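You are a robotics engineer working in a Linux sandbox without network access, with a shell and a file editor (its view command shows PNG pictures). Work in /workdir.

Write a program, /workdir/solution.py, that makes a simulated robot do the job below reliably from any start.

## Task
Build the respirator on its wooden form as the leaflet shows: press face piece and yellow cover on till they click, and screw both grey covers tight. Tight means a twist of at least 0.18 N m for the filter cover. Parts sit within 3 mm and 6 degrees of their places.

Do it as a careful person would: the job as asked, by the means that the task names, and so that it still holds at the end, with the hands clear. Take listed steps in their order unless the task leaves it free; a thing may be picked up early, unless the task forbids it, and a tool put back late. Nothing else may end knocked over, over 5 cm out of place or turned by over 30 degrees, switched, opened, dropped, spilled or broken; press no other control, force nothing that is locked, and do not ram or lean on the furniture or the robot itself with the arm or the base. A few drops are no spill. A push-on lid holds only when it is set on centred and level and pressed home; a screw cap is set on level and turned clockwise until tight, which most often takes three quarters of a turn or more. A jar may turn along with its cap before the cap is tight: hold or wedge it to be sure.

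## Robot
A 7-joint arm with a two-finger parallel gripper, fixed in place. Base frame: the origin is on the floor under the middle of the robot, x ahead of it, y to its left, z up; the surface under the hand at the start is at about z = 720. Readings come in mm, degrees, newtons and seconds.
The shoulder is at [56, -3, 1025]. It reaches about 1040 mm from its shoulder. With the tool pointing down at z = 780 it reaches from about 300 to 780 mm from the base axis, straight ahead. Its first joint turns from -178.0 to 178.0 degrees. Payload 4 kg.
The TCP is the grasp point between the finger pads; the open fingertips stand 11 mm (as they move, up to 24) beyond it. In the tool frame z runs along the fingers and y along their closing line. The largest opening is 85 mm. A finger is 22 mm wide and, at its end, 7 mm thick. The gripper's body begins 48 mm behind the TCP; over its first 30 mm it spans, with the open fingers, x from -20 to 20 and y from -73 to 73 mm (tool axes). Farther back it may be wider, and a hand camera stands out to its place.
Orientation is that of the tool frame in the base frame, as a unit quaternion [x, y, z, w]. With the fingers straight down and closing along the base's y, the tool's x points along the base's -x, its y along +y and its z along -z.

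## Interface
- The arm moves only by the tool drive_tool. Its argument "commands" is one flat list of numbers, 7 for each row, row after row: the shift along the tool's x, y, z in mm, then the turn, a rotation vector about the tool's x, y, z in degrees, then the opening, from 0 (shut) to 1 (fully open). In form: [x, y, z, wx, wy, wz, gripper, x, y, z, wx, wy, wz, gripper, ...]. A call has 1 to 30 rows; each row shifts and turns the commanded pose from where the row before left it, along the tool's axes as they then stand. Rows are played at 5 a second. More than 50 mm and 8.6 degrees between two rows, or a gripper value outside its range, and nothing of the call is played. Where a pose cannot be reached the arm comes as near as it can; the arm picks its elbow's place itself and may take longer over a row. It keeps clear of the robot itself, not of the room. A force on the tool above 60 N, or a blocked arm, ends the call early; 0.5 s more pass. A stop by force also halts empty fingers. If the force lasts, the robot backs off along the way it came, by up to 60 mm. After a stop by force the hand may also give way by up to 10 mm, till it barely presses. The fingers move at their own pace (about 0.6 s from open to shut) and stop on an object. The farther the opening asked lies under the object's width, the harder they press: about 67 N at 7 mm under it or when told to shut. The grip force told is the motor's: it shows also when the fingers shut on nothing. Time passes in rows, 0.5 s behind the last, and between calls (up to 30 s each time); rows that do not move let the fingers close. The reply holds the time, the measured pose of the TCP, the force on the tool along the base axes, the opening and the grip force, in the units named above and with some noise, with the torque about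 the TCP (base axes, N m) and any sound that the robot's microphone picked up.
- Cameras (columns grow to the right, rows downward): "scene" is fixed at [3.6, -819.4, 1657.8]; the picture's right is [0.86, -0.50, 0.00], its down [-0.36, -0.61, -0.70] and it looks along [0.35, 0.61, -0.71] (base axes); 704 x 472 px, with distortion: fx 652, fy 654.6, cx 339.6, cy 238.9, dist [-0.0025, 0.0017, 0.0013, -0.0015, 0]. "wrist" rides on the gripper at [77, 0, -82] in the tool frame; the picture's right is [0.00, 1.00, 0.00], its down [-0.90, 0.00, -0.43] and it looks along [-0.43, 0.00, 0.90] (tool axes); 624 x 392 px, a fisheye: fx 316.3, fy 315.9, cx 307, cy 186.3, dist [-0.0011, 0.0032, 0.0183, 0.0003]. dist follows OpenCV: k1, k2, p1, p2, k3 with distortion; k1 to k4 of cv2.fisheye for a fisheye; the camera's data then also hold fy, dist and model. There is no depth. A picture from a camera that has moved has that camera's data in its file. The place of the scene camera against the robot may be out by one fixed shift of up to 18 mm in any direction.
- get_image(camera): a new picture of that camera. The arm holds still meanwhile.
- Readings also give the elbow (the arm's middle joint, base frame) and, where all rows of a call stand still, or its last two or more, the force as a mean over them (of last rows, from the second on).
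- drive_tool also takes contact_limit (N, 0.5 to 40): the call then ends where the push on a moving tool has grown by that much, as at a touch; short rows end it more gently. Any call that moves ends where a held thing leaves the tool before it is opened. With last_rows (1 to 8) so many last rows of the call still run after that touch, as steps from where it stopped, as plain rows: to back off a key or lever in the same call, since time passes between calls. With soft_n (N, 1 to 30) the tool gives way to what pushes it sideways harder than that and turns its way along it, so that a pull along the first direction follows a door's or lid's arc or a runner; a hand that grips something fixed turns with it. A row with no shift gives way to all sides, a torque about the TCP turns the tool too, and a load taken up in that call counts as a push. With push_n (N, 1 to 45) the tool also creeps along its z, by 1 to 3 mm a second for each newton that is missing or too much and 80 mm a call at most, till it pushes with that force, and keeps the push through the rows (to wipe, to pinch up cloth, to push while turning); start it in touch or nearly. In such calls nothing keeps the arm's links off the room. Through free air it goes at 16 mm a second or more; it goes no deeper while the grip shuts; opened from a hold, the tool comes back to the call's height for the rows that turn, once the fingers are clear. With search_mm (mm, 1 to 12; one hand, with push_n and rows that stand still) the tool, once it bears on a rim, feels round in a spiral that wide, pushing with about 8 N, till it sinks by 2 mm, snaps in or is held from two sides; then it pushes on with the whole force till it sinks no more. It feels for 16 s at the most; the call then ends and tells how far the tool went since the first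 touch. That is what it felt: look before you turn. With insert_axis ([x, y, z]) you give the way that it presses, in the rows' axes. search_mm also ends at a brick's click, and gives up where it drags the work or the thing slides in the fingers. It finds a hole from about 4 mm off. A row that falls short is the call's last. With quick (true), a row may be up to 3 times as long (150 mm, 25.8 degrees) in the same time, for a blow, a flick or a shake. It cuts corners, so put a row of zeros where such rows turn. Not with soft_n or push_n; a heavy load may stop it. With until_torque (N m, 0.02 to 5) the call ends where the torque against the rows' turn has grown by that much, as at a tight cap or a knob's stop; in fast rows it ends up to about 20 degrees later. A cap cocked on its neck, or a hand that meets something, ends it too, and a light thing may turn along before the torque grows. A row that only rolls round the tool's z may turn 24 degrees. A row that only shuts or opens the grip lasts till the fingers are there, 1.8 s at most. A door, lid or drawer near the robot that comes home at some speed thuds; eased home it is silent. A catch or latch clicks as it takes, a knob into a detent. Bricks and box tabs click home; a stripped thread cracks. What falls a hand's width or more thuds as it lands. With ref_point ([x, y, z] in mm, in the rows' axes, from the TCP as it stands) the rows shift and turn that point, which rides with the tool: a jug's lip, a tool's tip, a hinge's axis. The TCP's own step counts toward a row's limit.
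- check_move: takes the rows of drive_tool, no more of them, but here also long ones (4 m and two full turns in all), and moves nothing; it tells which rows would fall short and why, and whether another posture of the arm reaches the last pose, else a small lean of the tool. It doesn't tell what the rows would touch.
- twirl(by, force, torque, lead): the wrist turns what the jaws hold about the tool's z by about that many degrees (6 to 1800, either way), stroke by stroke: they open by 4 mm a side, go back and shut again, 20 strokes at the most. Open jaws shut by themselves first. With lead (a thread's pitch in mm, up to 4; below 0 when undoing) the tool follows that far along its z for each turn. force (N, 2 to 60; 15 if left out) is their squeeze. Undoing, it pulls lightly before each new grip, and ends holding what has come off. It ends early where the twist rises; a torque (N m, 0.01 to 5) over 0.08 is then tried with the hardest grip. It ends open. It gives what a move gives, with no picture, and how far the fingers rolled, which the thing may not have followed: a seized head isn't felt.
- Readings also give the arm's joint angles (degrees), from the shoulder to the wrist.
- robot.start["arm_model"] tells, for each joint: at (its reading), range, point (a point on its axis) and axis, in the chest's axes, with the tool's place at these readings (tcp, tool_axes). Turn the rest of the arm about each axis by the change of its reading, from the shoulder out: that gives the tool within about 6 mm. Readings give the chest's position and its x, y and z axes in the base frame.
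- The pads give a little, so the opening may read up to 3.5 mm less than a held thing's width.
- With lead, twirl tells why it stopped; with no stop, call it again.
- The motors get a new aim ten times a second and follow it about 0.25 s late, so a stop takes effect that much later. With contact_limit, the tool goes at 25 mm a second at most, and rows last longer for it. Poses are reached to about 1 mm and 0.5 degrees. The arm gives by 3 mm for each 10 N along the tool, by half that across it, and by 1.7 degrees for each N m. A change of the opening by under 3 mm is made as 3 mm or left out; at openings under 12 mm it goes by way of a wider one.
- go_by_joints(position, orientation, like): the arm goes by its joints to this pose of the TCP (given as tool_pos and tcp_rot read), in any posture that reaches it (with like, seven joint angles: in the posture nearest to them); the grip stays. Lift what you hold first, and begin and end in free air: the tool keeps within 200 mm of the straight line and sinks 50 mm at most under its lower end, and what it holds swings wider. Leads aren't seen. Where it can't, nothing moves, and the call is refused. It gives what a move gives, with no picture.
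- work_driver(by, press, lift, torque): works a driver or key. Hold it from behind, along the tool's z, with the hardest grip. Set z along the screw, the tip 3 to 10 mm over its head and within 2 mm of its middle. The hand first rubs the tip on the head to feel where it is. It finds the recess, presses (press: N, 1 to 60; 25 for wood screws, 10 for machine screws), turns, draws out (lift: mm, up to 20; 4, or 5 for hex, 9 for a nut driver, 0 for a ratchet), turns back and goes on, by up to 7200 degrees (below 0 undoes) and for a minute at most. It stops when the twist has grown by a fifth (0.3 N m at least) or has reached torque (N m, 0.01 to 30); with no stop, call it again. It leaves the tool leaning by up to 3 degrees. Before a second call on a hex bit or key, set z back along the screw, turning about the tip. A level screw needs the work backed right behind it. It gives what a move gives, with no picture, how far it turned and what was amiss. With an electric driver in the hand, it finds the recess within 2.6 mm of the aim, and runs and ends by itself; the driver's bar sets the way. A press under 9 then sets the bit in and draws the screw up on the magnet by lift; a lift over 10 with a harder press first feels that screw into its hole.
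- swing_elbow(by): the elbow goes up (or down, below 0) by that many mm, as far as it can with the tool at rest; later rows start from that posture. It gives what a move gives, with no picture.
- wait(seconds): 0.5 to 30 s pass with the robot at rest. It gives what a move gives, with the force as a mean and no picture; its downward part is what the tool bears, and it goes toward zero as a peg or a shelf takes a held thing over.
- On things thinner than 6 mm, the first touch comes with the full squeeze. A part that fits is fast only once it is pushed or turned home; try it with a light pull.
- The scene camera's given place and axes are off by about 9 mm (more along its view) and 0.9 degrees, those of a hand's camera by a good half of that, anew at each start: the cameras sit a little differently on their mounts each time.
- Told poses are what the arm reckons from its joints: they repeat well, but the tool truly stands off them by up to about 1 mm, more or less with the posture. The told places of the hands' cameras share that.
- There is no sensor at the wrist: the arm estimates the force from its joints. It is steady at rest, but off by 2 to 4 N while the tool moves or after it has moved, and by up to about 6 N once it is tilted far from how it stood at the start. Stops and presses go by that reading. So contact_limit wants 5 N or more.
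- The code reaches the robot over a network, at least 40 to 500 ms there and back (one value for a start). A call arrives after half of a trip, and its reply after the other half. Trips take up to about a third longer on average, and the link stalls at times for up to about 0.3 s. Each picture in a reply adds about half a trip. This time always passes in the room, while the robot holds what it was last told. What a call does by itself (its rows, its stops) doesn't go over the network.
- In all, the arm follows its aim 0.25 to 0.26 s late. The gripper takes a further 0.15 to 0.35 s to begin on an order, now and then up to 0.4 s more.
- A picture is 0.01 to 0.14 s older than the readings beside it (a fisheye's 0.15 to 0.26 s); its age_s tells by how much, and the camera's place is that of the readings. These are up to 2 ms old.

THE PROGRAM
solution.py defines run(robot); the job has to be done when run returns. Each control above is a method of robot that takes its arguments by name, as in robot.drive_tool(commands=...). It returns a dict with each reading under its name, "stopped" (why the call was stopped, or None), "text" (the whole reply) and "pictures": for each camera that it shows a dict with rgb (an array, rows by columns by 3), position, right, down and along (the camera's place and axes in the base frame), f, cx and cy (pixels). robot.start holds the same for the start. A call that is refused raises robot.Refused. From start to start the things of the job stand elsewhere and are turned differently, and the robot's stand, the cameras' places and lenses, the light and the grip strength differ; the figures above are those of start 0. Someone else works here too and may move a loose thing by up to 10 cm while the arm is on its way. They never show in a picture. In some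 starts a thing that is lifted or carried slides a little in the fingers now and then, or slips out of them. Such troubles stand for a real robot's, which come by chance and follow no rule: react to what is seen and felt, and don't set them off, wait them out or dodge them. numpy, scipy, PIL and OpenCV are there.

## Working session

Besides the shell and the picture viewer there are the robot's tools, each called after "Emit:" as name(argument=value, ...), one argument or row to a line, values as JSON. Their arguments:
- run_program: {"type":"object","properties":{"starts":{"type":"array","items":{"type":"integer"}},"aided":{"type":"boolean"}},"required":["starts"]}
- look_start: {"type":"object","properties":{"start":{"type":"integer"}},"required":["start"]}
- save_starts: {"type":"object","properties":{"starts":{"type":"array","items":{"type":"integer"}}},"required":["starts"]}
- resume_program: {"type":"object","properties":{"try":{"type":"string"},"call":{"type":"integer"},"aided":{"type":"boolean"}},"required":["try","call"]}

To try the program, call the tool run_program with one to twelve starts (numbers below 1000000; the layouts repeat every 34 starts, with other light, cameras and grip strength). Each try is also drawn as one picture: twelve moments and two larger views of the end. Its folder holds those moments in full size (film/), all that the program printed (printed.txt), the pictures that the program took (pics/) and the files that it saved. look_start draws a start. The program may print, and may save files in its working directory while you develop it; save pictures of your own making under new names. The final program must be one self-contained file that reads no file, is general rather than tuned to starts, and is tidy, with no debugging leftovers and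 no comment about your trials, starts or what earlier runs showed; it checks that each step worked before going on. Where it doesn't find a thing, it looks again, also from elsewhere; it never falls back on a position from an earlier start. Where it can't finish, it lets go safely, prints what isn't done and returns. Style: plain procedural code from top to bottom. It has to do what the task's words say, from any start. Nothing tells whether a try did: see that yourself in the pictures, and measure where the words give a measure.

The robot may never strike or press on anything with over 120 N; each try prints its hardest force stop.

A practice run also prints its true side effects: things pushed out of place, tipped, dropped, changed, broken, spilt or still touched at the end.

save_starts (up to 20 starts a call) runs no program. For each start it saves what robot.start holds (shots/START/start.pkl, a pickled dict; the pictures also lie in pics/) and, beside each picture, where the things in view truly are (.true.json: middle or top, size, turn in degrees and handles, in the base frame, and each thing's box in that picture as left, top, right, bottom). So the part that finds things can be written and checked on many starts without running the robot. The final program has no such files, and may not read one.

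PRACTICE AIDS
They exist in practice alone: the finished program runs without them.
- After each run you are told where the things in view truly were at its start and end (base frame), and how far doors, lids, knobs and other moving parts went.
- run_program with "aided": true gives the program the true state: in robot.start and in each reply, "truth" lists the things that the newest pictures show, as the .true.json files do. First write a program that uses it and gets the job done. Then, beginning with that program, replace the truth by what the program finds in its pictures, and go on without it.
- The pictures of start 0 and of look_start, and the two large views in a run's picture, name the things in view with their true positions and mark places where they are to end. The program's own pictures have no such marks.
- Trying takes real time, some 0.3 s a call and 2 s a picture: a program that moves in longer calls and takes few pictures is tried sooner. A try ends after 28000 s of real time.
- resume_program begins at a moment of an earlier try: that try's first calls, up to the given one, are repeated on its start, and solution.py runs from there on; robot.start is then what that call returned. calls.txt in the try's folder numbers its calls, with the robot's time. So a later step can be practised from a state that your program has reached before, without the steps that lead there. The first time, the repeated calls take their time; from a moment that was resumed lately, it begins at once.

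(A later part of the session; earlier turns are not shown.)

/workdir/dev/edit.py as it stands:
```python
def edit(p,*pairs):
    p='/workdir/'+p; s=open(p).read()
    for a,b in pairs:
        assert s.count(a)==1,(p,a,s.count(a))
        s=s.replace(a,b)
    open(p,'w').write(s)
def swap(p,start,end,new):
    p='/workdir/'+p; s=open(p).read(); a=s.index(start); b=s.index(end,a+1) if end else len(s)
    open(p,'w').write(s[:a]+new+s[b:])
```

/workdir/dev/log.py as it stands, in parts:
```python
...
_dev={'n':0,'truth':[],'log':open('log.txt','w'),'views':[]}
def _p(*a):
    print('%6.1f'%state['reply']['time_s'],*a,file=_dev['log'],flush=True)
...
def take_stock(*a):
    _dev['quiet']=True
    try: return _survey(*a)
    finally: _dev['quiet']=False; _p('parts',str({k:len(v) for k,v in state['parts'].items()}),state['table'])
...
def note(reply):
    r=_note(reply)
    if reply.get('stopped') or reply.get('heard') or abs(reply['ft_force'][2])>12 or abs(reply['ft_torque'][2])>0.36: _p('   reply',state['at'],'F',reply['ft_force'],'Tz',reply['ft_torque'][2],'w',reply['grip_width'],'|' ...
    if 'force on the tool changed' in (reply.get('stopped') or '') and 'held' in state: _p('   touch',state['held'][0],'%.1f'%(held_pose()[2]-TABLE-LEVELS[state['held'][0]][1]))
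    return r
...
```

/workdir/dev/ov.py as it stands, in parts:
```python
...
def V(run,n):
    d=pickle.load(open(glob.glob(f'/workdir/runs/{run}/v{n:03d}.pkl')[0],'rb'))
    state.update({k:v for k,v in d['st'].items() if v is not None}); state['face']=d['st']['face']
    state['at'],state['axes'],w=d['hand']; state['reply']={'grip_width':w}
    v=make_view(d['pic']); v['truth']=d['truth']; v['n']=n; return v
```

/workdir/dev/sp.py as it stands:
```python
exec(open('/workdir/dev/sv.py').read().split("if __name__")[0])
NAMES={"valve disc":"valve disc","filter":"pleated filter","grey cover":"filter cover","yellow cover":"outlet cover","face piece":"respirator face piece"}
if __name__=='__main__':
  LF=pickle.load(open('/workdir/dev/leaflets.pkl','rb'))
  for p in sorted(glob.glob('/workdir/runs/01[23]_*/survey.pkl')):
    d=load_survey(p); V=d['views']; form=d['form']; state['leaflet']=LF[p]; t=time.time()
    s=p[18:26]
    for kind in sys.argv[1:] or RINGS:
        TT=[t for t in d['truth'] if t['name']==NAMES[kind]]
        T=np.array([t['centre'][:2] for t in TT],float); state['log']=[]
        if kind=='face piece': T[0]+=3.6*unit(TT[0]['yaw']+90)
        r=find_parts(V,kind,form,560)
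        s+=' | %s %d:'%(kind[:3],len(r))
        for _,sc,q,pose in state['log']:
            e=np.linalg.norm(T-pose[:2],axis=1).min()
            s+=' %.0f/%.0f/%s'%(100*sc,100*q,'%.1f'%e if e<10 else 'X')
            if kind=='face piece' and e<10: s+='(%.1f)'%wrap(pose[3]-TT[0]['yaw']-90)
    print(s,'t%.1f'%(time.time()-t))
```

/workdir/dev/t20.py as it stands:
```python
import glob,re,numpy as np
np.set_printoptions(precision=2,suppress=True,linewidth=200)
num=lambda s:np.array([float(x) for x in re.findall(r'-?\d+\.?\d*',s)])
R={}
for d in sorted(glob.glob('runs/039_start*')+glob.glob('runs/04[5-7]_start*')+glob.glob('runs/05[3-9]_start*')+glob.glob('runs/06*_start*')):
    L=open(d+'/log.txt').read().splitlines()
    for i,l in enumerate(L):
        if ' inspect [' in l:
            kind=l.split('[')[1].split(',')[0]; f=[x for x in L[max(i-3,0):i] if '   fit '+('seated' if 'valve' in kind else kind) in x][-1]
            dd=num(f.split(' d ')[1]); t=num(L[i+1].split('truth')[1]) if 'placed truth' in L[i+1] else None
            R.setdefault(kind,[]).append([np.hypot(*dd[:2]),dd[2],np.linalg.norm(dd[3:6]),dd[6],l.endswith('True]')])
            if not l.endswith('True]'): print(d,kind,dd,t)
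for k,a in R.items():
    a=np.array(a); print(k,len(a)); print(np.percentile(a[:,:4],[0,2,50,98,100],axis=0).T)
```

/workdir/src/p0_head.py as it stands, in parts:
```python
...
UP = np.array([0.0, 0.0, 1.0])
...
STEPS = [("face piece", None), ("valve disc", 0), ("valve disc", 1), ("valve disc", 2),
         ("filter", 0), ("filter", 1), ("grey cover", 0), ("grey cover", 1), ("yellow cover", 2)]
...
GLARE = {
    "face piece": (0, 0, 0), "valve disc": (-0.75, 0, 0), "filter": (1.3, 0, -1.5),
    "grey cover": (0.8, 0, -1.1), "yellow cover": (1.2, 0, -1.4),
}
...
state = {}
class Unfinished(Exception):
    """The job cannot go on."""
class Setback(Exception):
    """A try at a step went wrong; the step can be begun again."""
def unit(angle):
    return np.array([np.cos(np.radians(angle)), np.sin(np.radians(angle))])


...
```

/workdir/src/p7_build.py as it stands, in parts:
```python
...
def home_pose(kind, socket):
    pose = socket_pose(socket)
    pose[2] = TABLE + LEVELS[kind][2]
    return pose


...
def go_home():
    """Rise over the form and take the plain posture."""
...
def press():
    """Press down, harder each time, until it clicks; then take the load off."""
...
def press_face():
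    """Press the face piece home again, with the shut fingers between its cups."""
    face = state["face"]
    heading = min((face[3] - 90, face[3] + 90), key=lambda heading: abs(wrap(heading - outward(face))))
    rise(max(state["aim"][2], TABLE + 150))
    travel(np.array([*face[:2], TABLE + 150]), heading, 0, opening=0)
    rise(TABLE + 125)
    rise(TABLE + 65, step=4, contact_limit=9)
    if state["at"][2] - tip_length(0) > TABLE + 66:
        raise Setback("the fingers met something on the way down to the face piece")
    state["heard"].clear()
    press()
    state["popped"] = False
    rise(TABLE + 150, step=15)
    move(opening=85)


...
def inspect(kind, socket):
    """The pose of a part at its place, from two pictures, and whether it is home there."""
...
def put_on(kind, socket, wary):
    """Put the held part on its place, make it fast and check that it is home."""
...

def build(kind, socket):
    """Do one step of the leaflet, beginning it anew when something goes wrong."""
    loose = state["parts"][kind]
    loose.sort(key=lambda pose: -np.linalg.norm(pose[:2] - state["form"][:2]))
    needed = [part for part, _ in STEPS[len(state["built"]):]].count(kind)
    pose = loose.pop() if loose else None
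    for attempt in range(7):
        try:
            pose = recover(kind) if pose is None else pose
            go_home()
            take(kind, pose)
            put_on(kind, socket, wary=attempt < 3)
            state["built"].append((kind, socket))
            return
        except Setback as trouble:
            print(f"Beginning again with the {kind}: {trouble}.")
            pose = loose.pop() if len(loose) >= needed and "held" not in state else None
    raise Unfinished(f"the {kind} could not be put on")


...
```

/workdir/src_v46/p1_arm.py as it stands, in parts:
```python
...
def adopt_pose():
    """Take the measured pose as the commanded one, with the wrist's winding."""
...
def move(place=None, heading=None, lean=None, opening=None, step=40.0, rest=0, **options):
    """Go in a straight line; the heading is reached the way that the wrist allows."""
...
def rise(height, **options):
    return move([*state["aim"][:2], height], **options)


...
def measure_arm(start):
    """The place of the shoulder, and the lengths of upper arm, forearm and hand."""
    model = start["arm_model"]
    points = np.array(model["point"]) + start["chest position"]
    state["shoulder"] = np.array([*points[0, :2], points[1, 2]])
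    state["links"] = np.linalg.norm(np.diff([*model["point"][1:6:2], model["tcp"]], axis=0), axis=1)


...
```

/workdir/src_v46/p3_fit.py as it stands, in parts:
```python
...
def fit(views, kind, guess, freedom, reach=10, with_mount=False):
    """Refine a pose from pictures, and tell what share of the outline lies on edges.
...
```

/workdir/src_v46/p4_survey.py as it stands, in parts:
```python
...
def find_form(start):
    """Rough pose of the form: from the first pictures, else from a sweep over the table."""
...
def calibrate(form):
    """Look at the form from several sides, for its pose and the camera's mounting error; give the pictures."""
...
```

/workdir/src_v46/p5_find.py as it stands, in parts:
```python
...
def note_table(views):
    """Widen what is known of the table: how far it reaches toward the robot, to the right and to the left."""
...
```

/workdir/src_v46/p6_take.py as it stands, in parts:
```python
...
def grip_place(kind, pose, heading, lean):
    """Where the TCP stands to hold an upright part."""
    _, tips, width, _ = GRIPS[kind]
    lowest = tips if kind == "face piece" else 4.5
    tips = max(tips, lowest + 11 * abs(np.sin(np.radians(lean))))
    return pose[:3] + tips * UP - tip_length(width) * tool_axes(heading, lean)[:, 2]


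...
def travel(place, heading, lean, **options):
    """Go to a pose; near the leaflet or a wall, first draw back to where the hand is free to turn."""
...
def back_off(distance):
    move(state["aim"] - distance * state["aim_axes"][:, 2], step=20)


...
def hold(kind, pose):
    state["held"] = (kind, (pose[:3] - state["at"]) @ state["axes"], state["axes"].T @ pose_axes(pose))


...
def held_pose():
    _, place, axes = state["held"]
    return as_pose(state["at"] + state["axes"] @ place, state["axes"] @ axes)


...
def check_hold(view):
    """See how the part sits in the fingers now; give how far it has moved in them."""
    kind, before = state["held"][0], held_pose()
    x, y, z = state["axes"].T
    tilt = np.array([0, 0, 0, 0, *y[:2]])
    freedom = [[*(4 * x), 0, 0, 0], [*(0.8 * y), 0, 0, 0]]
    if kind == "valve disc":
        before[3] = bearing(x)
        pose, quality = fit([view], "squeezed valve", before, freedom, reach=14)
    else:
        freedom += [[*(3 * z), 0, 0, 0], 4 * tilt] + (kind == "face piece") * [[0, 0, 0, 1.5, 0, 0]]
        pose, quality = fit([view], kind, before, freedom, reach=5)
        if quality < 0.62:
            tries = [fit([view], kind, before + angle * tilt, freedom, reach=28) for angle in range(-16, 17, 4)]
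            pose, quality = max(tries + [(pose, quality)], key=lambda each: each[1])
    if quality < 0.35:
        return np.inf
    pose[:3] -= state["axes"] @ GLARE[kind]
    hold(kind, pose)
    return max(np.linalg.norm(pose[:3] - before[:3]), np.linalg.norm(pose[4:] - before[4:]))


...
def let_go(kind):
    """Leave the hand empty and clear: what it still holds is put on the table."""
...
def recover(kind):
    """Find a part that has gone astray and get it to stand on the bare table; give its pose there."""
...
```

```bash
cd /workdir; dev/P 053; grep -h "probe grey" runs/053_*/log.txt | awk '{printf "%s/%s  ",$5,$6}'; echo; grep -h " twirl " runs/053_*/log.txt | awk '{printf "%s ",$NF}'; echo; grep -v "   fit" runs/053_start114/log.txt | grep -B12 -A10 -i "above 60\|force on the tool r\|60 N" | cut -c1-190 | head -50; python3 dev/t20.py
```

```text
start105: .f .v .v .v ..f ..f .g .g .y  exam 3 none 0
start111: .f .v .v .v .f .f .g .g .y  exam 1 none 0
start112: .f .t1.3 .v .v .v .f .f .g .g .y  exam 0 none 0
start113: .f .v .v .v .f .f .g .g .y  exam 0 none 0
start114: .f .v .v .v .f ..f .g ..g .y  exam 2 none 0
start115: .f .v .t2.0 .v .v .f .f .g .g ..y  exam 0 none 0
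start116: .f .v .t2.1 .v .v .f .f .g .g .y  exam 0 none 0
start117: .f .t1.2 .v .v .v .f .f .g .g .y  exam 0 none 0
start118: .f .v .v .v .f .f .g .g .y  exam 0 none 0
start119: .f .v .v .v .f .f .g .g .y  exam 2 none 0
start120: .f .v .v .v .t9.1 .t9.1 .t9.4 .t9.3 fFALSE .f ..t9.5 ..t9.4 .f .g .g .y  exam 1 none 0
start87: .f .v .t1.5 .v .v .f .f .g .g .y  exam 0 none 0
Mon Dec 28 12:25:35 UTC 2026
-0.20/-0.20  0.20/-0.40  0.20/-0.20  0.10/-0.20  0.10/0.10  -0.60/0.60  -0.10/0.10  0.20/-0.20  -0.30/0.40  -0.50/1.10  -0.00/0.00  -0.10/0.50  0.30/-0.30  -0.15/0.30  -0.20/-0.30  -0.10/0.40  0.60/-0.30  0.60/-0.50  -0.10/-0.10  0.05/-0.50  0.20/0.10  -0.00/-0.20  -0.00/-0.00  -0.20/0.30  0.40/-0.60  
711.00 711.00 722.00 705.00 712.00 711.00 721.00 706.00 701.00 711.00 702.00 701.00 692.00 701.00 691.00 701.00 721.00 706.00 691.00 691.00 721.00 706.00 720.00 691.00 
  25.3 calibrate [[440. 365. 720. 45. 0. 0.]] -> [{},{},{},{},{}]
  45.3 find_leaflet [[[{},{},{}],[{},{},{}]]] -> [627.5 436.9 720. 52. 216.8]
  49.6 parts {'face piece': 1, 'valve disc': 3, 'filter': 2, 'grey cover': 2, 'yellow cover': 1} [264.1 631.8 564.4]
  56.7 plan_grip [face piece,[249.9 461.8 720. 47.9 0. 0. ],arr] -> [227.90,0]
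  59.8    found face piece [13] [249.4 461.8  48.1] truth [[248.0, 460.0]]
  59.8 plan_grip [face piece,[249.4 461.8 720. 48.1 0. 0. ],arr] -> [228.13,0]
  62.9    found face piece [14] [249.4 461.9  48.2] truth [[248.0, 460.0]]
  62.9 approach [face piece,[249.9 461.8 720. 47.9 0. 0. ]] -> [249.4 461.9 720. 48.2 0. 0. ]
  68.9 grip [face piece,[249.4 461.9 720. 48.2 0. 0. ],[249.4 461.9 794.5],228.16,43.30] -> None
  68.9    width face piece 42.8 52.1
  74.4    reply [432.2 362.2 856. ] F [0.4, -1.7, 1.8] Tz 0.03 w 32.5 | in row 7: the held thing left the tool | None []
  75.2    reply [432.4 362.7 857.3] F [1.7, -0.1, 0.2] Tz -0.05 w 0.0 | in row 1: the force on the tool passed its limit at 60 N (the readings are from after the stop) | None []
  91.1 suspects [[{},{},{}],face piece,[432.4 362.7 857.3],260] -> [[388.4 410.7 724. 30. 0. 0. ],[204.4 242.7 724. 40. 0. 0. ],[228.4 242.7 748. 40. 0. 0. ],[328.4 134.7 748. 40. 0. 0. ]]
 105.3 how_it_lies [[{},{},{}],cup,[358.1 446.4 744. ]] -> [[378.6 431.2 731.8 0. -19.5 -15.3],1.85]
 105.3 how_it_lies [[{},{},{}],cup,[414.7 379. 744. ]] -> [[423.1 365.8 768.8 0. -19.5 -15.3],1.75]
 105.3 EXAMINE face piece 19 guess [388.4 410.7 724. ] got (array([393.5, 408.7, 778.6]), 'tilt 25') truth ([391.0, 407.0, 778.0], 25)
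 105.3 plan_righting [face piece,[402.3 398.7 750.5 34.6 -19.1 -16.7],arr,[]] -> [[404.8 388.3 832.8],311.11,25,-0.34,68,48]
 128.5 grip [face piece,[402.3 398.7 750.5 34.6 -19.1 -16.7],[404.8 388.3 832.8],311.11,48] -> None
 128.5    width face piece 49.3 54.0
 128.5 free_spot [-0.34] -> [[215.7 465.8],251.52]
 139.2    reply [196.5 425.  790.9] F [1.3, -1.1, 0.4] Tz 0.0 w 49.3 | in row 16: the force on the tool changed by as much as was asked | None []
 139.2    touch face piece -14.9
runs/047_start107 valve disc [ 2.6  1.5  3.3  0.  -0.2  1.7  0.8] [534. 402. 788.   0. 779. 797.]
face piece 54
[[ 0.1   0.1   0.41  1.12  1.36]
 [-0.4  -0.39  0.35  1.38  1.4 ]
 [ 0.    0.1   0.37  1.03  1.08]
 [ 0.63  0.68  0.8   0.85  0.85]]
valve disc 163
[[ 0.    0.1   0.45  1.65  3.  ]
 [-0.1   0.32  1.4   2.68  3.3 ]
 [ 0.63  0.89  1.53  2.26  2.61]
 [ 0.65  0.7   0.84  0.93  0.95]]
filter 108
[[ 0.1   0.15  0.5   1.14  1.3 ]
 [-0.2   0.    0.7   1.4   1.7 ]
 [ 0.1   0.2   1.01  2.46  2.73]
 [ 0.63  0.71  0.83  0.89  0.9 ]]
grey cover 108
[[ 0.1   0.14  0.62  1.61  2.51]
 [-0.4  -0.19  0.7   1.49  1.6 ]
 [ 0.14  0.22  0.89  1.51  1.7 ]
 [ 0.61  0.63  0.78  0.84  0.85]]
yellow cover 54
[[ 0.14  0.32  0.86  1.4   1.43]
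 [-0.4  -0.17  1.    1.69  1.9 ]
 [ 0.14  0.2   0.99  2.22  2.42]
 [ 0.65  0.7   0.84  0.89  0.89]]
```

```bash
cd /workdir; awk '$2>66 && $2<84' runs/053_start114/calls.txt; grep -l "passed its limit" runs/0[3-5]*/log.txt; grep -h -B2 "passed its limit" runs/0[3-5]*/log.txt | cut -c1-170; grep -h "left the tool" runs/04[5-9]*/log.txt runs/053*/log.txt | cut -c1-130
```

```text
38 66.9 s drive_tool
39 68.9 s drive_tool
40 70.3 s drive_tool
41 71.5 s drive_tool
42 72.5 s drive_tool
43 74.4 s drive_tool
44 75.2 s drive_tool
45 76.7 s drive_tool
46 77.5 s drive_tool
47 78.4 s drive_tool
48 79.6 s drive_tool
49 81.0 s drive_tool
runs/053_start114/log.txt
  68.9    width face piece 42.8 52.1
  74.4    reply [432.2 362.2 856. ] F [0.4, -1.7, 1.8] Tz 0.03 w 32.5 | in row 7: the held thing left the tool | None []
  75.2    reply [432.4 362.7 857.3] F [1.7, -0.1, 0.2] Tz -0.05 w 0.0 | in row 1: the force on the tool passed its limit at 60 N (the readings are from after the stop) | 
 680.0    reply [533.8 213.5 794.6] F [2.5, 0.2, 0.8] Tz -0.19 w 26.0 | in row 8: the held thing left the tool | None []
 747.6    reply [561.1  85.6 772. ] F [0.6, -0.6, 2.0] Tz -0.31 w 27.3 | in row 5: the held thing left the tool | None []
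  69.7    reply [352.4 465.1 839.8] F [-1.9, 1.6, 1.6] Tz -0.07 w 0.0 | in row 5: the held thing left the tool | None []
  75.9    reply [365.  433.9 840.2] F [-0.5, 0.0, 0.4] Tz -0.11 w 32.9 | in row 5: the held thing left the tool | None []
 519.2    reply [597.5 212.5 790. ] F [-0.7, 0.5, 0.0] Tz -0.23 w 0.0 | in row 8: the held thing left the tool | None []
 156.2    reply [391.1 188.4 798.6] F [0.0, -0.9, -0.5] Tz 0.13 w 0.0 | in row 4: the held thing left the tool | None []
 243.2    reply [542.3 399.5 855.8] F [-1.1, 0.7, -1.5] Tz 0.0 w 32.6 | in row 4: the held thing left the tool | thud []
  78.8    reply [379.  329.9 839.7] F [1.0, -1.5, -0.9] Tz -0.28 w 22.7 | in row 14: the held thing left the tool | None []
 115.7    reply [345.2 267.6 831.1] F [0.2, -0.2, -0.9] Tz 0.04 w 0.0 | in row 6: the held thing left the tool | None []
 266.2    reply [630.4 151.1 799.9] F [2.9, 1.8, -0.8] Tz 0.04 w 27.3 | in row 4: the held thing left the tool | None []
 188.4    reply [462.5 260.4 798.5] F [-2.8, -0.7, 2.8] Tz 0.02 w 0.0 | in row 3: the held thing left the tool | None []
 425.7    reply [597.2 195.7 846.6] F [-2.9, -0.2, 0.9] Tz -0.24 w 0.0 | in row 7: the held thing left the tool | None []
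  71.0    reply [313.2 346.3 840.1] F [-0.6, 1.1, 2.1] Tz 0.03 w 24.0 | in row 8: the held thing left the tool | None []
  80.4    reply [469.4 105.7 840.4] F [0.5, 0.4, 0.7] Tz 0.12 w 32.8 | in row 3: the held thing left the tool | None []
 375.6    reply [485.3 335.8 857. ] F [-1.6, -0.3, 0.1] Tz -0.12 w 11.3 | in row 3: the held thing left the tool | thud []
 634.0    reply [401.8 477.2 847.5] F [1.5, 0.1, -2.7] Tz -0.02 w 46.8 | in row 7: the held thing left the tool | thud []
 251.2    reply [448.1 150.1 800.2] F [-1.1, 0.4, 1.3] Tz -0.13 w 17.6 | in row 5: the held thing left the tool | None []
 505.0    reply [705.  166.  790.8] F [0.6, 2.0, 0.2] Tz 0.05 w 46.8 | in row 2: the held thing left the tool | None []
 176.6    reply [574.2  -7.7 798.8] F [1.5, 1.1, 0.5] Tz -0.3 w 0.0 | in row 5: the held thing left the tool | None []
  74.4    reply [432.2 362.2 856. ] F [0.4, -1.7, 1.8] Tz 0.03 w 32.5 | in row 7: the held thing left the tool | None []
  71.3    reply [369.8 458.4 839.6] F [-0.7, 0.2, 0.6] Tz -0.27 w 18.8 | in row 6: the held thing left the tool | None []
 252.6    reply [479.  477.5 799.5] F [-0.3, 0.3, 0.8] Tz -0.4 w 0.0 | in row 6: the held thing left the tool | None []
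```

```bash
cd /workdir; grep -v "   fit" runs/053_start120/log.txt | grep -E "filter" -A0 | grep -E "held truth|probe|touch|lower|placed|inspect" | cut -c1-150; grep -E "held truth|reply|placed|check_hold" runs/053_start120/log.txt | awk '$1>190 && $1<470' | cut -c1-125
```

```text
 243.1    probe filter 0.19 -0.10 [0.3 0.1] [-0.1, 0.9, 0.0]
 244.4    touch filter 9.1
 248.1    probe filter 0.62 -0.60 [ 0.6 -0.1] [1.0, 0.2, -0.1]
 249.4    touch filter 9.1
 253.1    probe filter -0.35 0.60 [-0.1 -0.3] [1.1, 0.8, -1.1]
 254.4    touch filter 9.4
 258.1    probe filter 0.02 0.20 [ 0.1 -0.4] [0.2, -0.3, -0.5]
 259.4    touch filter 9.3
 259.4 lower [filter,0] -> False
 269.0    touch filter -64.4
 328.8    probe filter -0.00 0.10 [ 0.3 -0.5] [1.2, 0.7, -1.4]
 331.1    touch filter 0.1
 331.1 lower [filter,0] -> True
 337.7 inspect [filter,0] -> [[ 514.2 -106.1 784.1 359.6 1.4 0.1],True]
 361.6    touch filter -63.1
 384.9    probe filter -0.47 1.00 [0. 0.] [1.6, -0.5, 1.8]
 388.6    probe filter 0.13 0.40 [0.4 0.2] [1.4, -0.1, 0.1]
 390.0    touch filter 9.5
 393.5    probe filter -0.50 1.40 [-0.2 -0.1] [-0.4, -0.9, 1.3]
 397.4    probe filter -0.10 0.70 [ 0.1 -0.3] [0.5, -1.4, 0.4]
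 398.8    touch filter 9.4
 402.5    probe filter 0.20 0.10 [0.4 0.3] [1.4, 0.0, -2.2]
 404.6 lower [filter,1] -> True
 411.8 inspect [filter,1] -> [[ 513.2 -194.5 783.6 359.9 -0.2 0.7],True]
 201.9    held truth [461.0, -150.0, 832.0] 0 [823.0, 841.0] believed [ 461.3 -150.1  822.2   -1.    -0.1    0. ]
 201.9 check_hold [{}] -> 0.59
 208.9    reply [ 461.1 -150.2  811.8] F [0.9, -1.3, 1.2] Tz 0.08 w 6.5 | in row 4: the force on the tool changed by as much 
 216.3    placed truth [460.0, -150.0, 788.0] 0 [779.0, 797.0]
 238.3    held truth [513.0, -107.0, 833.0] 0 [822.0, 844.0] believed [ 513.2 -106.9  821.8   40.5    0.2   -0.2]
 238.3 check_hold [{}] -> 2.76
 244.4    reply [ 514.4 -106.   828.3] F [-0.2, 0.7, 0.3] Tz -0.02 w 47.3 | in row 3: the force on the tool changed by as muc
 249.4    reply [ 514.2 -106.2  828.3] F [1.0, 0.1, 0.2] Tz 0.04 w 47.3 | in row 3: the force on the tool changed by as much 
 254.4    reply [ 514.6 -107.1  828.6] F [1.1, 0.8, -0.5] Tz -0.02 w 47.3 | in row 3: the force on the tool changed by as muc
 259.4    reply [ 514.2 -105.6  828.5] F [-0.3, -0.3, 0.2] Tz 0.0 w 47.3 | in row 3: the force on the tool changed by as much
 269.0    reply [ 367.4 -150.1  754.8] F [0.7, -0.3, 0.6] Tz -0.08 w 47.3 | in row 16: the force on the tool changed by as mu
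 323.9    held truth [513.0, -107.0, 833.0] 0 [822.0, 844.0] believed [ 513.6 -106.6  822.2   25.7   -0.3    0.1]
 323.9 check_hold [{}] -> 0.91
 331.1    reply [ 513.1 -106.1  818.1] F [0.1, -0.1, -1.4] Tz -0.01 w 46.9 | in row 7: the force on the tool changed by as mu
 337.7    placed truth [513.0, -106.0, 794.0] 0 [783.0, 805.0]
 361.6    reply [ 580.8 -367.5  755.1] F [-0.1, -0.7, -0.5] Tz -0.01 w 47.6 | in row 16: the force on the tool changed by as 
 380.1    held truth [512.0, -194.0, 833.0] 0 [822.0, 844.0] believed [ 512.7 -193.9  821.9   35.2    0.    -0. ]
 380.1 check_hold [{}] -> 1.07
 390.0    reply [ 513.3 -193.6  828. ] F [1.2, 0.1, -1.0] Tz 0.04 w 47.3 | in row 4: the force on the tool changed by as much
 398.8    reply [ 513.3 -193.3  827.9] F [0.0, -1.0, -0.4] Tz 0.04 w 47.3 | in row 4: the force on the tool changed by as muc
 411.8    placed truth [512.0, -194.0, 794.0] 0 [783.0, 805.0]
 430.2    held truth [512.0, -107.0, 834.0] 0 [822.0, 846.0] believed [ 512.7 -106.6  821.9   12.6   -0.1   -0.3]
 430.2 check_hold [{}] -> 1.12
```

```bash
cd /workdir; cat > dev/t21.py <<'E'
import glob,re,numpy as np
np.set_printoptions(precision=1,suppress=True,linewidth=200)
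num=lambda s:np.array([float(x) for x in re.findall(r'-?\d+\.?\d*',s)])
R={}
for d in sorted(glob.glob('runs/039_start*')+glob.glob('runs/04[5-7]_start*')+glob.glob('runs/05[3-9]_start*')+glob.glob('runs/06*_start*')):
    L=open(d+'/log.txt').read().splitlines()
    for i,l in enumerate(L):
        if 'check_hold' in l:
            j=max(k for k in range(i) if 'held truth' in L[k]) if any('held truth' in x for x in L[:i]) else None
            if j is None or i-j>12: continue
            t=num(L[j].split('truth')[1]); fits=[x for x in L[j:i] if '   fit' in x]; kind=fits[0].split('fit ')[1].split(' view')[0]
            dd=num(fits[0].split(' d ')[1]); n=num(fits[0].split('view')[1])[0]
            R.setdefault(kind,[]).append((d[5:],int(n),float(l.split()[-1]),t[3],np.hypot(*(t[:2]-t[6:8])),t[4]-t[8],np.hypot(*dd[4:6]),dd[6],len(fits)))
for k,a in R.items():
    print(k,len(a),'chk pct',np.percentile([x[2] for x in a if x[3]<=1 and x[4]<1.8 and abs(x[5])<1.5],[50,90,97,100]))
    for x in a:
        if x[2]>(1.9 if 'face' not in k else 2.2) or x[3]>1 or (x[4]>1.8 and 'face' not in k): print('   %s v%d chk %.1f | true tilt %d dxy %.1f dz %.1f | est tilt %.1f q %.2f n %d'%x)
E
python3 dev/t21.py
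```

```text
Traceback (most recent call last):
  File "/workdir/dev/t21.py", line 15, in <module>
    print(k,len(a),'chk pct',np.percentile([x[2] for x in a if x[3]<=1 and x[4]<1.8 and abs(x[5])<1.5],[50,90,97,100]))
                             ~~~~~~~~~~~~~^^^^^^^^^^^^^^^^^^^^^^^^^^^^^^^^^^^^^^^^^^^^^^^^^^^^^^^^^^^^^^^^^^^^^^^^^^^^
IndexError: index -1 is out of bounds for axis 0 with size 0
```

```bash
cd /workdir; sed -i 's/if x\[3\]<=1 and x\[4\]<1.8 and abs(x\[5\])<1.5\]/if x[3]<=1 and x[4]<4.5 and abs(x[5])<1.5]+[0]/' dev/t21.py; python3 dev/t21.py
```

```text
face piece 57 chk pct [1.1 1.9 2.1 2.2]
   045_start73 v15 chk 2.5 | true tilt 0 dxy 3.5 dz -3.2 | est tilt 0.1 q 0.82 n 1
   046_start77 v15 chk 4.1 | true tilt 1 dxy 2.7 dz -5.9 | est tilt 1.0 q 0.88 n 1
   047_start110 v15 chk 3.4 | true tilt 1 dxy 2.8 dz -6.2 | est tilt 1.1 q 0.88 n 1
   047_start84 v24 chk 2.5 | true tilt 0 dxy 3.0 dz -3.7 | est tilt 0.4 q 0.86 n 1
squeezed valve 164 chk pct [0.8 1.3 1.6 2.2]
   039_start45 v20 chk 1.2 | true tilt 0 dxy 1.8 dz 0.0 | est tilt 0.0 q 0.84 n 1
   045_start51 v29 chk 1.0 | true tilt 0 dxy 1.8 dz -0.1 | est tilt 0.0 q 0.74 n 1
   045_start68 v25 chk 1.2 | true tilt 0 dxy 1.9 dz 0.4 | est tilt 0.0 q 0.63 n 1
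   047_start104 v20 chk 1.4 | true tilt 0 dxy 2.1 dz -0.3 | est tilt 0.0 q 0.65 n 1
   047_start105 v34 chk 1.5 | true tilt 0 dxy 1.9 dz -0.3 | est tilt 0.0 q 0.80 n 1
   047_start107 v55 chk 2.2 | true tilt 0 dxy 0.8 dz 0.0 | est tilt 0.0 q 0.46 n 1
filter 115 chk pct [0.8 1.2 1.7 3.8]
   039_start46 v35 chk 2.4 | true tilt 1 dxy 0.6 dz -2.8 | est tilt 1.3 q 0.94 n 1
   039_start48 v37 chk 1.0 | true tilt 0 dxy 1.9 dz 0.3 | est tilt 1.0 q 0.96 n 1
   046_start76 v40 chk 0.9 | true tilt 0 dxy 1.8 dz 0.3 | est tilt 0.8 q 0.94 n 1
   047_start105 v49 chk 1.9 | true tilt 0 dxy 1.9 dz -0.1 | est tilt 1.0 q 0.92 n 1
   047_start107 v90 chk 3.8 | true tilt 0 dxy 0.2 dz 0.3 | est tilt 2.7 q 0.82 n 1
   053_start105 v52 chk 4.5 | true tilt 0 dxy 0.2 dz 4.6 | est tilt 1.8 q 0.59 n 10
   053_start115 v37 chk 0.8 | true tilt 0 dxy 2.0 dz -0.1 | est tilt 0.8 q 0.96 n 1
   053_start120 v35 chk 2.8 | true tilt 0 dxy 0.2 dz 0.2 | est tilt 2.2 q 0.81 n 1
grey cover 109 chk pct [0.6 1.1 1.4 1.9]
   047_start105 v59 chk 1.9 | true tilt 0 dxy 1.2 dz -0.5 | est tilt 0.4 q 0.70 n 1
   047_start87 v65 chk 4.3 | true tilt 0 dxy 1.3 dz 3.9 | est tilt 1.8 q 0.48 n 10
   053_start87 v49 chk 2.0 | true tilt 0 dxy 0.6 dz 2.1 | est tilt 0.0 q 0.70 n 1
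yellow cover 55 chk pct [0.6 1.1 1.4 1.8]
   046_start74 v76 chk 3.4 | true tilt 0 dxy 0.7 dz 4.8 | est tilt 0.0 q 0.64 n 1
   046_start84 v75 chk 7.9 | true tilt 0 dxy 0.5 dz 8.0 | est tilt 2.3 q 0.51 n 10
```

```bash
cd /workdir; cat > dev/t22.py <<'E'
exec(open('/workdir/dev/ov.py').read())
np.set_printoptions(precision=1,suppress=True,linewidth=200)
for run,n in [('047_start107',90),('053_start120',35),('047_start105',59),('047_start105',49),('053_start87',49),('039_start46',35),('046_start74',76),('047_start87',65),('053_start105',52)]:
    v=V(run,n); kind,before=state['held'][0],held_pose(); x,y,z=state['axes'].T; tilt=np.array([0,0,0,0,*y[:2]])
    freedom=[[*(4*x),0,0,0],[*(0.8*y),0,0,0],[*(3*z),0,0,0],4*tilt]; print(run,n,kind)
    for off,reach in ((0,5),(0,2),(1,5),(1,2),(1,1)):
        p,q=fit([v],kind,before+off*np.array([*(state['axes']@GLARE[kind]),0,0,0]),freedom,reach=reach); d=p-before
        print('    ',off,reach,d[:3]@state['axes']-GLARE[kind],'%.1f q %.2f'%(d[4:]@y[:2],q))
E
python3 dev/t22.py
```

```text
047_start107 90 filter
     0 5 [-3.1  0.2  2.2] -2.7 q 0.82
     0 2 [ 0.4  0.3 -0.7] 1.2 q 0.87
     1 5 [ 0.4  0.3 -0.7] 1.2 q 0.87
     1 2 [ 0.4  0.3 -0.7] 1.2 q 0.87
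     1 1 [ 0.4  0.3 -0.7] 1.2 q 0.87
053_start120 35 filter
     0 5 [-2.3  0.3  1.5] -2.2 q 0.81
     0 2 [-2.4  0.3  1.6] -2.1 q 0.80
     1 5 [ 0.6  0.3 -0.8] 0.6 q 0.96
     1 2 [ 0.6  0.3 -0.8] 0.6 q 0.96
     1 1 [ 0.6  0.3 -0.8] 0.6 q 0.96
047_start105 59 grey cover
     0 5 [ 0.5  1.9 -0.2] 0.4 q 0.70
     0 2 [ 0.5  1.9 -0.2] 0.4 q 0.70
     1 5 [ 0.5  1.9 -0.2] 0.4 q 0.70
     1 2 [ 0.5  1.9 -0.2] 0.4 q 0.70
     1 1 [ 0.5  1.9 -0.2] 0.5 q 0.70
047_start105 49 filter
     0 5 [ 0.8  1.7 -0.1] 0.9 q 0.92
     0 2 [ 0.8  1.7 -0.1] 0.9 q 0.92
     1 5 [ 0.9  1.7 -0.1] 0.9 q 0.92
     1 2 [ 0.9  1.7 -0.1] 0.9 q 0.92
     1 1 [ 0.9  1.7 -0.1] 0.9 q 0.92
053_start87 49 grey cover
     0 5 [-0.2  0.1 -2. ] 0.0 q 0.70
     0 2 [-0.2  0.1 -2. ] 0.0 q 0.70
     1 5 [-0.2  0.1 -2. ] 0.0 q 0.70
     1 2 [-0.2  0.1 -2. ] 0.0 q 0.70
     1 1 [-2.1 -0.1  1.3] -2.2 q 0.48
039_start46 35 filter
     0 5 [0.2 0.7 2.2] 1.3 q 0.94
     0 2 [0.2 0.7 2.2] 1.3 q 0.94
     1 5 [0.2 0.7 2.2] 1.3 q 0.94
     1 2 [0.2 0.7 2.2] 1.3 q 0.94
     1 1 [0.2 0.7 2.2] 1.3 q 0.94
046_start74 76 yellow cover
     0 5 [-1.3  0.4 -3.1] 0.0 q 0.64
     0 2 [-4.5  0.4  3.5] 0.9 q 0.54
     1 5 [-1.2  0.3 -3.2] -0.1 q 0.59
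     1 2 [-4.3  0.4  3.3] 0.8 q 0.58
     1 1 [-0.6 -0.4  0.2] 3.9 q 0.44
047_start87 65 grey cover
     0 5 [-1.8  0.2 -0.4] -1.8 q 0.48
     0 2 [-1.8  0.2 -0.2] -1.6 q 0.48
     1 5 [ 0.3  0.3 -4.2] 0.5 q 0.70
     1 2 [-1.8  0.2 -0.4] -1.8 q 0.49
     1 1 [-1.8  0.2 -0.4] -1.8 q 0.47
053_start105 52 filter
     0 5 [-1.8  0.7 -0.3] 1.8 q 0.59
     0 2 [-1.8  0.7 -0.3] 1.8 q 0.59
     1 5 [-1.7  0.7 -0.3] 1.8 q 0.59
     1 2 [-1.7  0.7 -0.3] 1.8 q 0.59
     1 1 [-0.4 -0.1 -3.3] -4.9 q 0.20
```

```bash
cd /workdir; python3 - <<'E'
exec(open('dev/edit.py').read())
edit('src/p6_take.py',('''    kind, before = state["held"][0], held_pose()
    x, y, z = state["axes"].T
    tilt = np.array([0, 0, 0, 0, *y[:2]])
''','''    kind, (x, y, z) = state["held"][0], state["axes"].T
    glare, tilt = np.array([*(state["axes"] @ GLARE[kind]), 0, 0, 0]), np.array([0, 0, 0, 0, *y[:2]])
    before = held_pose() + glare
'''),('''    pose[:3] -= state["axes"] @ GLARE[kind]
    hold(kind, pose)
''','''    hold(kind, pose - glare)
'''))
E
grep -n -A24 "^def check_hold" src/p6_take.py
cat > dev/t23.py <<'E'
exec(open('/workdir/dev/ov.py').read())
import re,os
np.set_printoptions(precision=2,suppress=True,linewidth=200)
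R={}
for d in sorted(glob.glob('runs/04[67]_start*')+glob.glob('runs/053_start*')):
    L=open(d+'/log.txt').read().splitlines()
    for i,l in enumerate(L):
        if 'check_hold' in l:
            n=int(re.search(r'view \[(\d+)',L[i-1]).group(1)); v=V(os.path.basename(d),n); kind=state['held'][0]; b=held_pose()
            c=check_hold(v); R.setdefault(kind,[]).append((c,float(l.split()[-1]),*((held_pose()-b)[:3]@state['axes'])))
            if abs(c-float(l.split()[-1]))>0.5: print(d,n,kind,round(c,2),l.split()[-1])
for k,a in R.items(): a=np.array(a); print(k,len(a),np.median(a,axis=0),np.median(np.abs(a[:,0]-a[:,1])))
E
python3 dev/t23.py
```

```text
164:def check_hold(view):
165-    """See how the part sits in the fingers now; give how far it has moved in them."""
166-    kind, (x, y, z) = state["held"][0], state["axes"].T
167-    glare, tilt = np.array([*(state["axes"] @ GLARE[kind]), 0, 0, 0]), np.array([0, 0, 0, 0, *y[:2]])
168-    before = held_pose() + glare
169-    freedom = [[*(4 * x), 0, 0, 0], [*(0.8 * y), 0, 0, 0]]
170-    if kind == "valve disc":
171-        before[3] = bearing(x)
172-        pose, quality = fit([view], "squeezed valve", before, freedom, reach=14)
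173-    else:
174-        freedom += [[*(3 * z), 0, 0, 0], 4 * tilt] + (kind == "face piece") * [[0, 0, 0, 1.5, 0, 0]]
175-        pose, quality = fit([view], kind, before, freedom, reach=5)
176-        if quality < 0.62:
177-            tries = [fit([view], kind, before + angle * tilt, freedom, reach=28) for angle in range(-16, 17, 4)]
178-            pose, quality = max(tries + [(pose, quality)], key=lambda each: each[1])
179-    if quality < 0.35:
180-        return np.inf
181-    hold(kind, pose - glare)
182-    return max(np.linalg.norm(pose[:3] - before[:3]), np.linalg.norm(pose[4:] - before[4:]))
183-
184-
185-def carry(foot, turn=None, step=30.0, **options):
186-    """Bring the foot of the held part to a place, upright."""
187-    kind, place, _ = state["held"]
188-    heading, lean = state["heading"], upright_lean()
runs/046_start74 76 yellow cover 4.85 3.36
runs/047_start107 90 filter 1.17 3.77
runs/053_start105 52 filter 5.28 4.54
runs/053_start120 35 filter 1.03 2.76
runs/053_start120 52 filter 0.55 1.07
face piece 39 [ 1.12  1.12 -0.71  0.22  0.4 ] 0.0024218842320911094
valve disc 110 [0.84 0.84 0.65 0.27 0.  ] 0.003797490254287883
filter 76 [ 0.9   0.9   0.06  0.3  -0.21] 0.005072826609812203
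grey cover 73 [ 0.64  0.64  0.18  0.34 -0.12] 0.003786303750181741
yellow cover 37 [ 0.71  0.7  -0.03  0.36 -0.18] 0.010882935634888125
```

```bash
cd /workdir; cp -r src src_v53; python3 - <<'E'
exec(open('dev/edit.py').read())
s=open('src/p7_build.py').read()
i=s.index('def build(kind, socket):')
s=s[:i]+'''def steps_left():
    return [step for step in STEPS if step not in state["built"]]


def still_home():
    """Whether the valves and filters that lie open are still in their places; any other has to be put on anew."""
    tops = {socket: kind for kind, socket in state["built"]}
    gone = [(kind, socket) for socket, kind in tops.items()
            if kind in ("valve disc", "filter") and not inspect(kind, socket)[1]]
    state["built"] = [step for step in state["built"] if step not in gone]
    return not gone


def build(kind, socket):
    """Do one step of the leaflet, beginning it anew when something goes wrong."""
    loose = state["parts"][kind]
    loose.sort(key=lambda pose: -np.linalg.norm(pose[:2] - state["form"][:2]))
    needed = [part for part, _ in steps_left()].count(kind)
    for attempt in range(7):
        try:
            pose = loose.pop() if len(loose) >= needed and "held" not in state else recover(kind)
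            go_home()
            if attempt and not still_home():
                print("A part that was put on before is no longer in its place.")
                loose.append(pose)
                return
            take(kind, pose)
            put_on(kind, socket, wary=attempt < 3)
            state["built"].append((kind, socket))
            return
        except Setback as trouble:
            print(f"Beginning again with the {kind}: {trouble}.")
    raise Unfinished(f"the {kind} could not be put on")


def assemble():
    """Work through the leaflet, always with the first step that is not done."""
    for _ in range(2 * len(STEPS)):
        build(*steps_left()[0])
        if state["popped"]:
            press_face()
        if not steps_left():
            return go_home()
    raise Unfinished("the parts do not stay in their places")


def run(robot):
    state.clear()
    state.update(robot=robot, opening=85.0, heard=[], popped=False, mount=np.zeros(6))
    state.update(leaflet=None, sockets={}, parts={}, built=[])
    note(robot.start)
    measure_arm(robot.start)
    adopt_pose()
    try:
        note_table(calibrate(find_form(robot.start)))
        take_stock()
        assemble()
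        print("The respirator is built.")
    except (Unfinished, Setback, robot.Refused) as trouble:
        left = [kind for kind, _ in steps_left()]
        print(f"Stopped: {trouble}. Not put on: {', '.join(left) or 'nothing'}.")
        if state["parts"] and left:
            with suppress(robot.Refused):
                let_go(left[0])
'''
s=s.replace('''    press()
    state["popped"] = False''','''    if not press():
        print("The face piece was pressed again and gave no click.")
    state["popped"] = False''')
open('src/p7_build.py','w').write(s)
E
cat > dev/knock.py <<'E'

_take=take
def take(kind,pose):
    rs=np.random.RandomState(int(state['form'][0]*100)%9999)
    when=['valve disc','filter','filter','grey cover'][rs.randint(4)]
    tops={s:k for k,s in state['built'] if s is not None}; tops={s:k for s,k in tops.items() if k in('valve disc','filter')}
    if kind==when and tops and 'knocked' not in _dev:
        _dev['knocked']=1
        s=list(tops)[rs.randint(len(tops))]; k=tops[s]; home=home_pose(k,s); h=state['form'][3]+(180 if s==2 else 270)
        if k=='valve disc': home[2]+=3
        else: home[2]+=1
        pl=grip_place(k,home,h,0); travel(pl+50*UP,h,0,opening=18 if k=='valve disc' else 58); move(pl,step=4,contact_limit=9); move(opening=0,rest=4)
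        rise(pl[2]+22,step=5); off=rs.choice([5,10,25,60])*unit(rs.uniform(0,360)); move(state['aim']+[*off,0],rest=1); move(opening=state['reply']['grip_width']+14,rest=4); back_off(40); move(opening=85)
        print('KNOCKED',k,s,off,'during',kind); _p('KNOCKED',k,s,off)
        raise Setback('knock')
    return _take(kind,pose)
E
dev/build.sh dev/log.py dev/knock.py; python3 dev/lint.py; awk 'length>120' src/*.py
```

```text
unused top []
```

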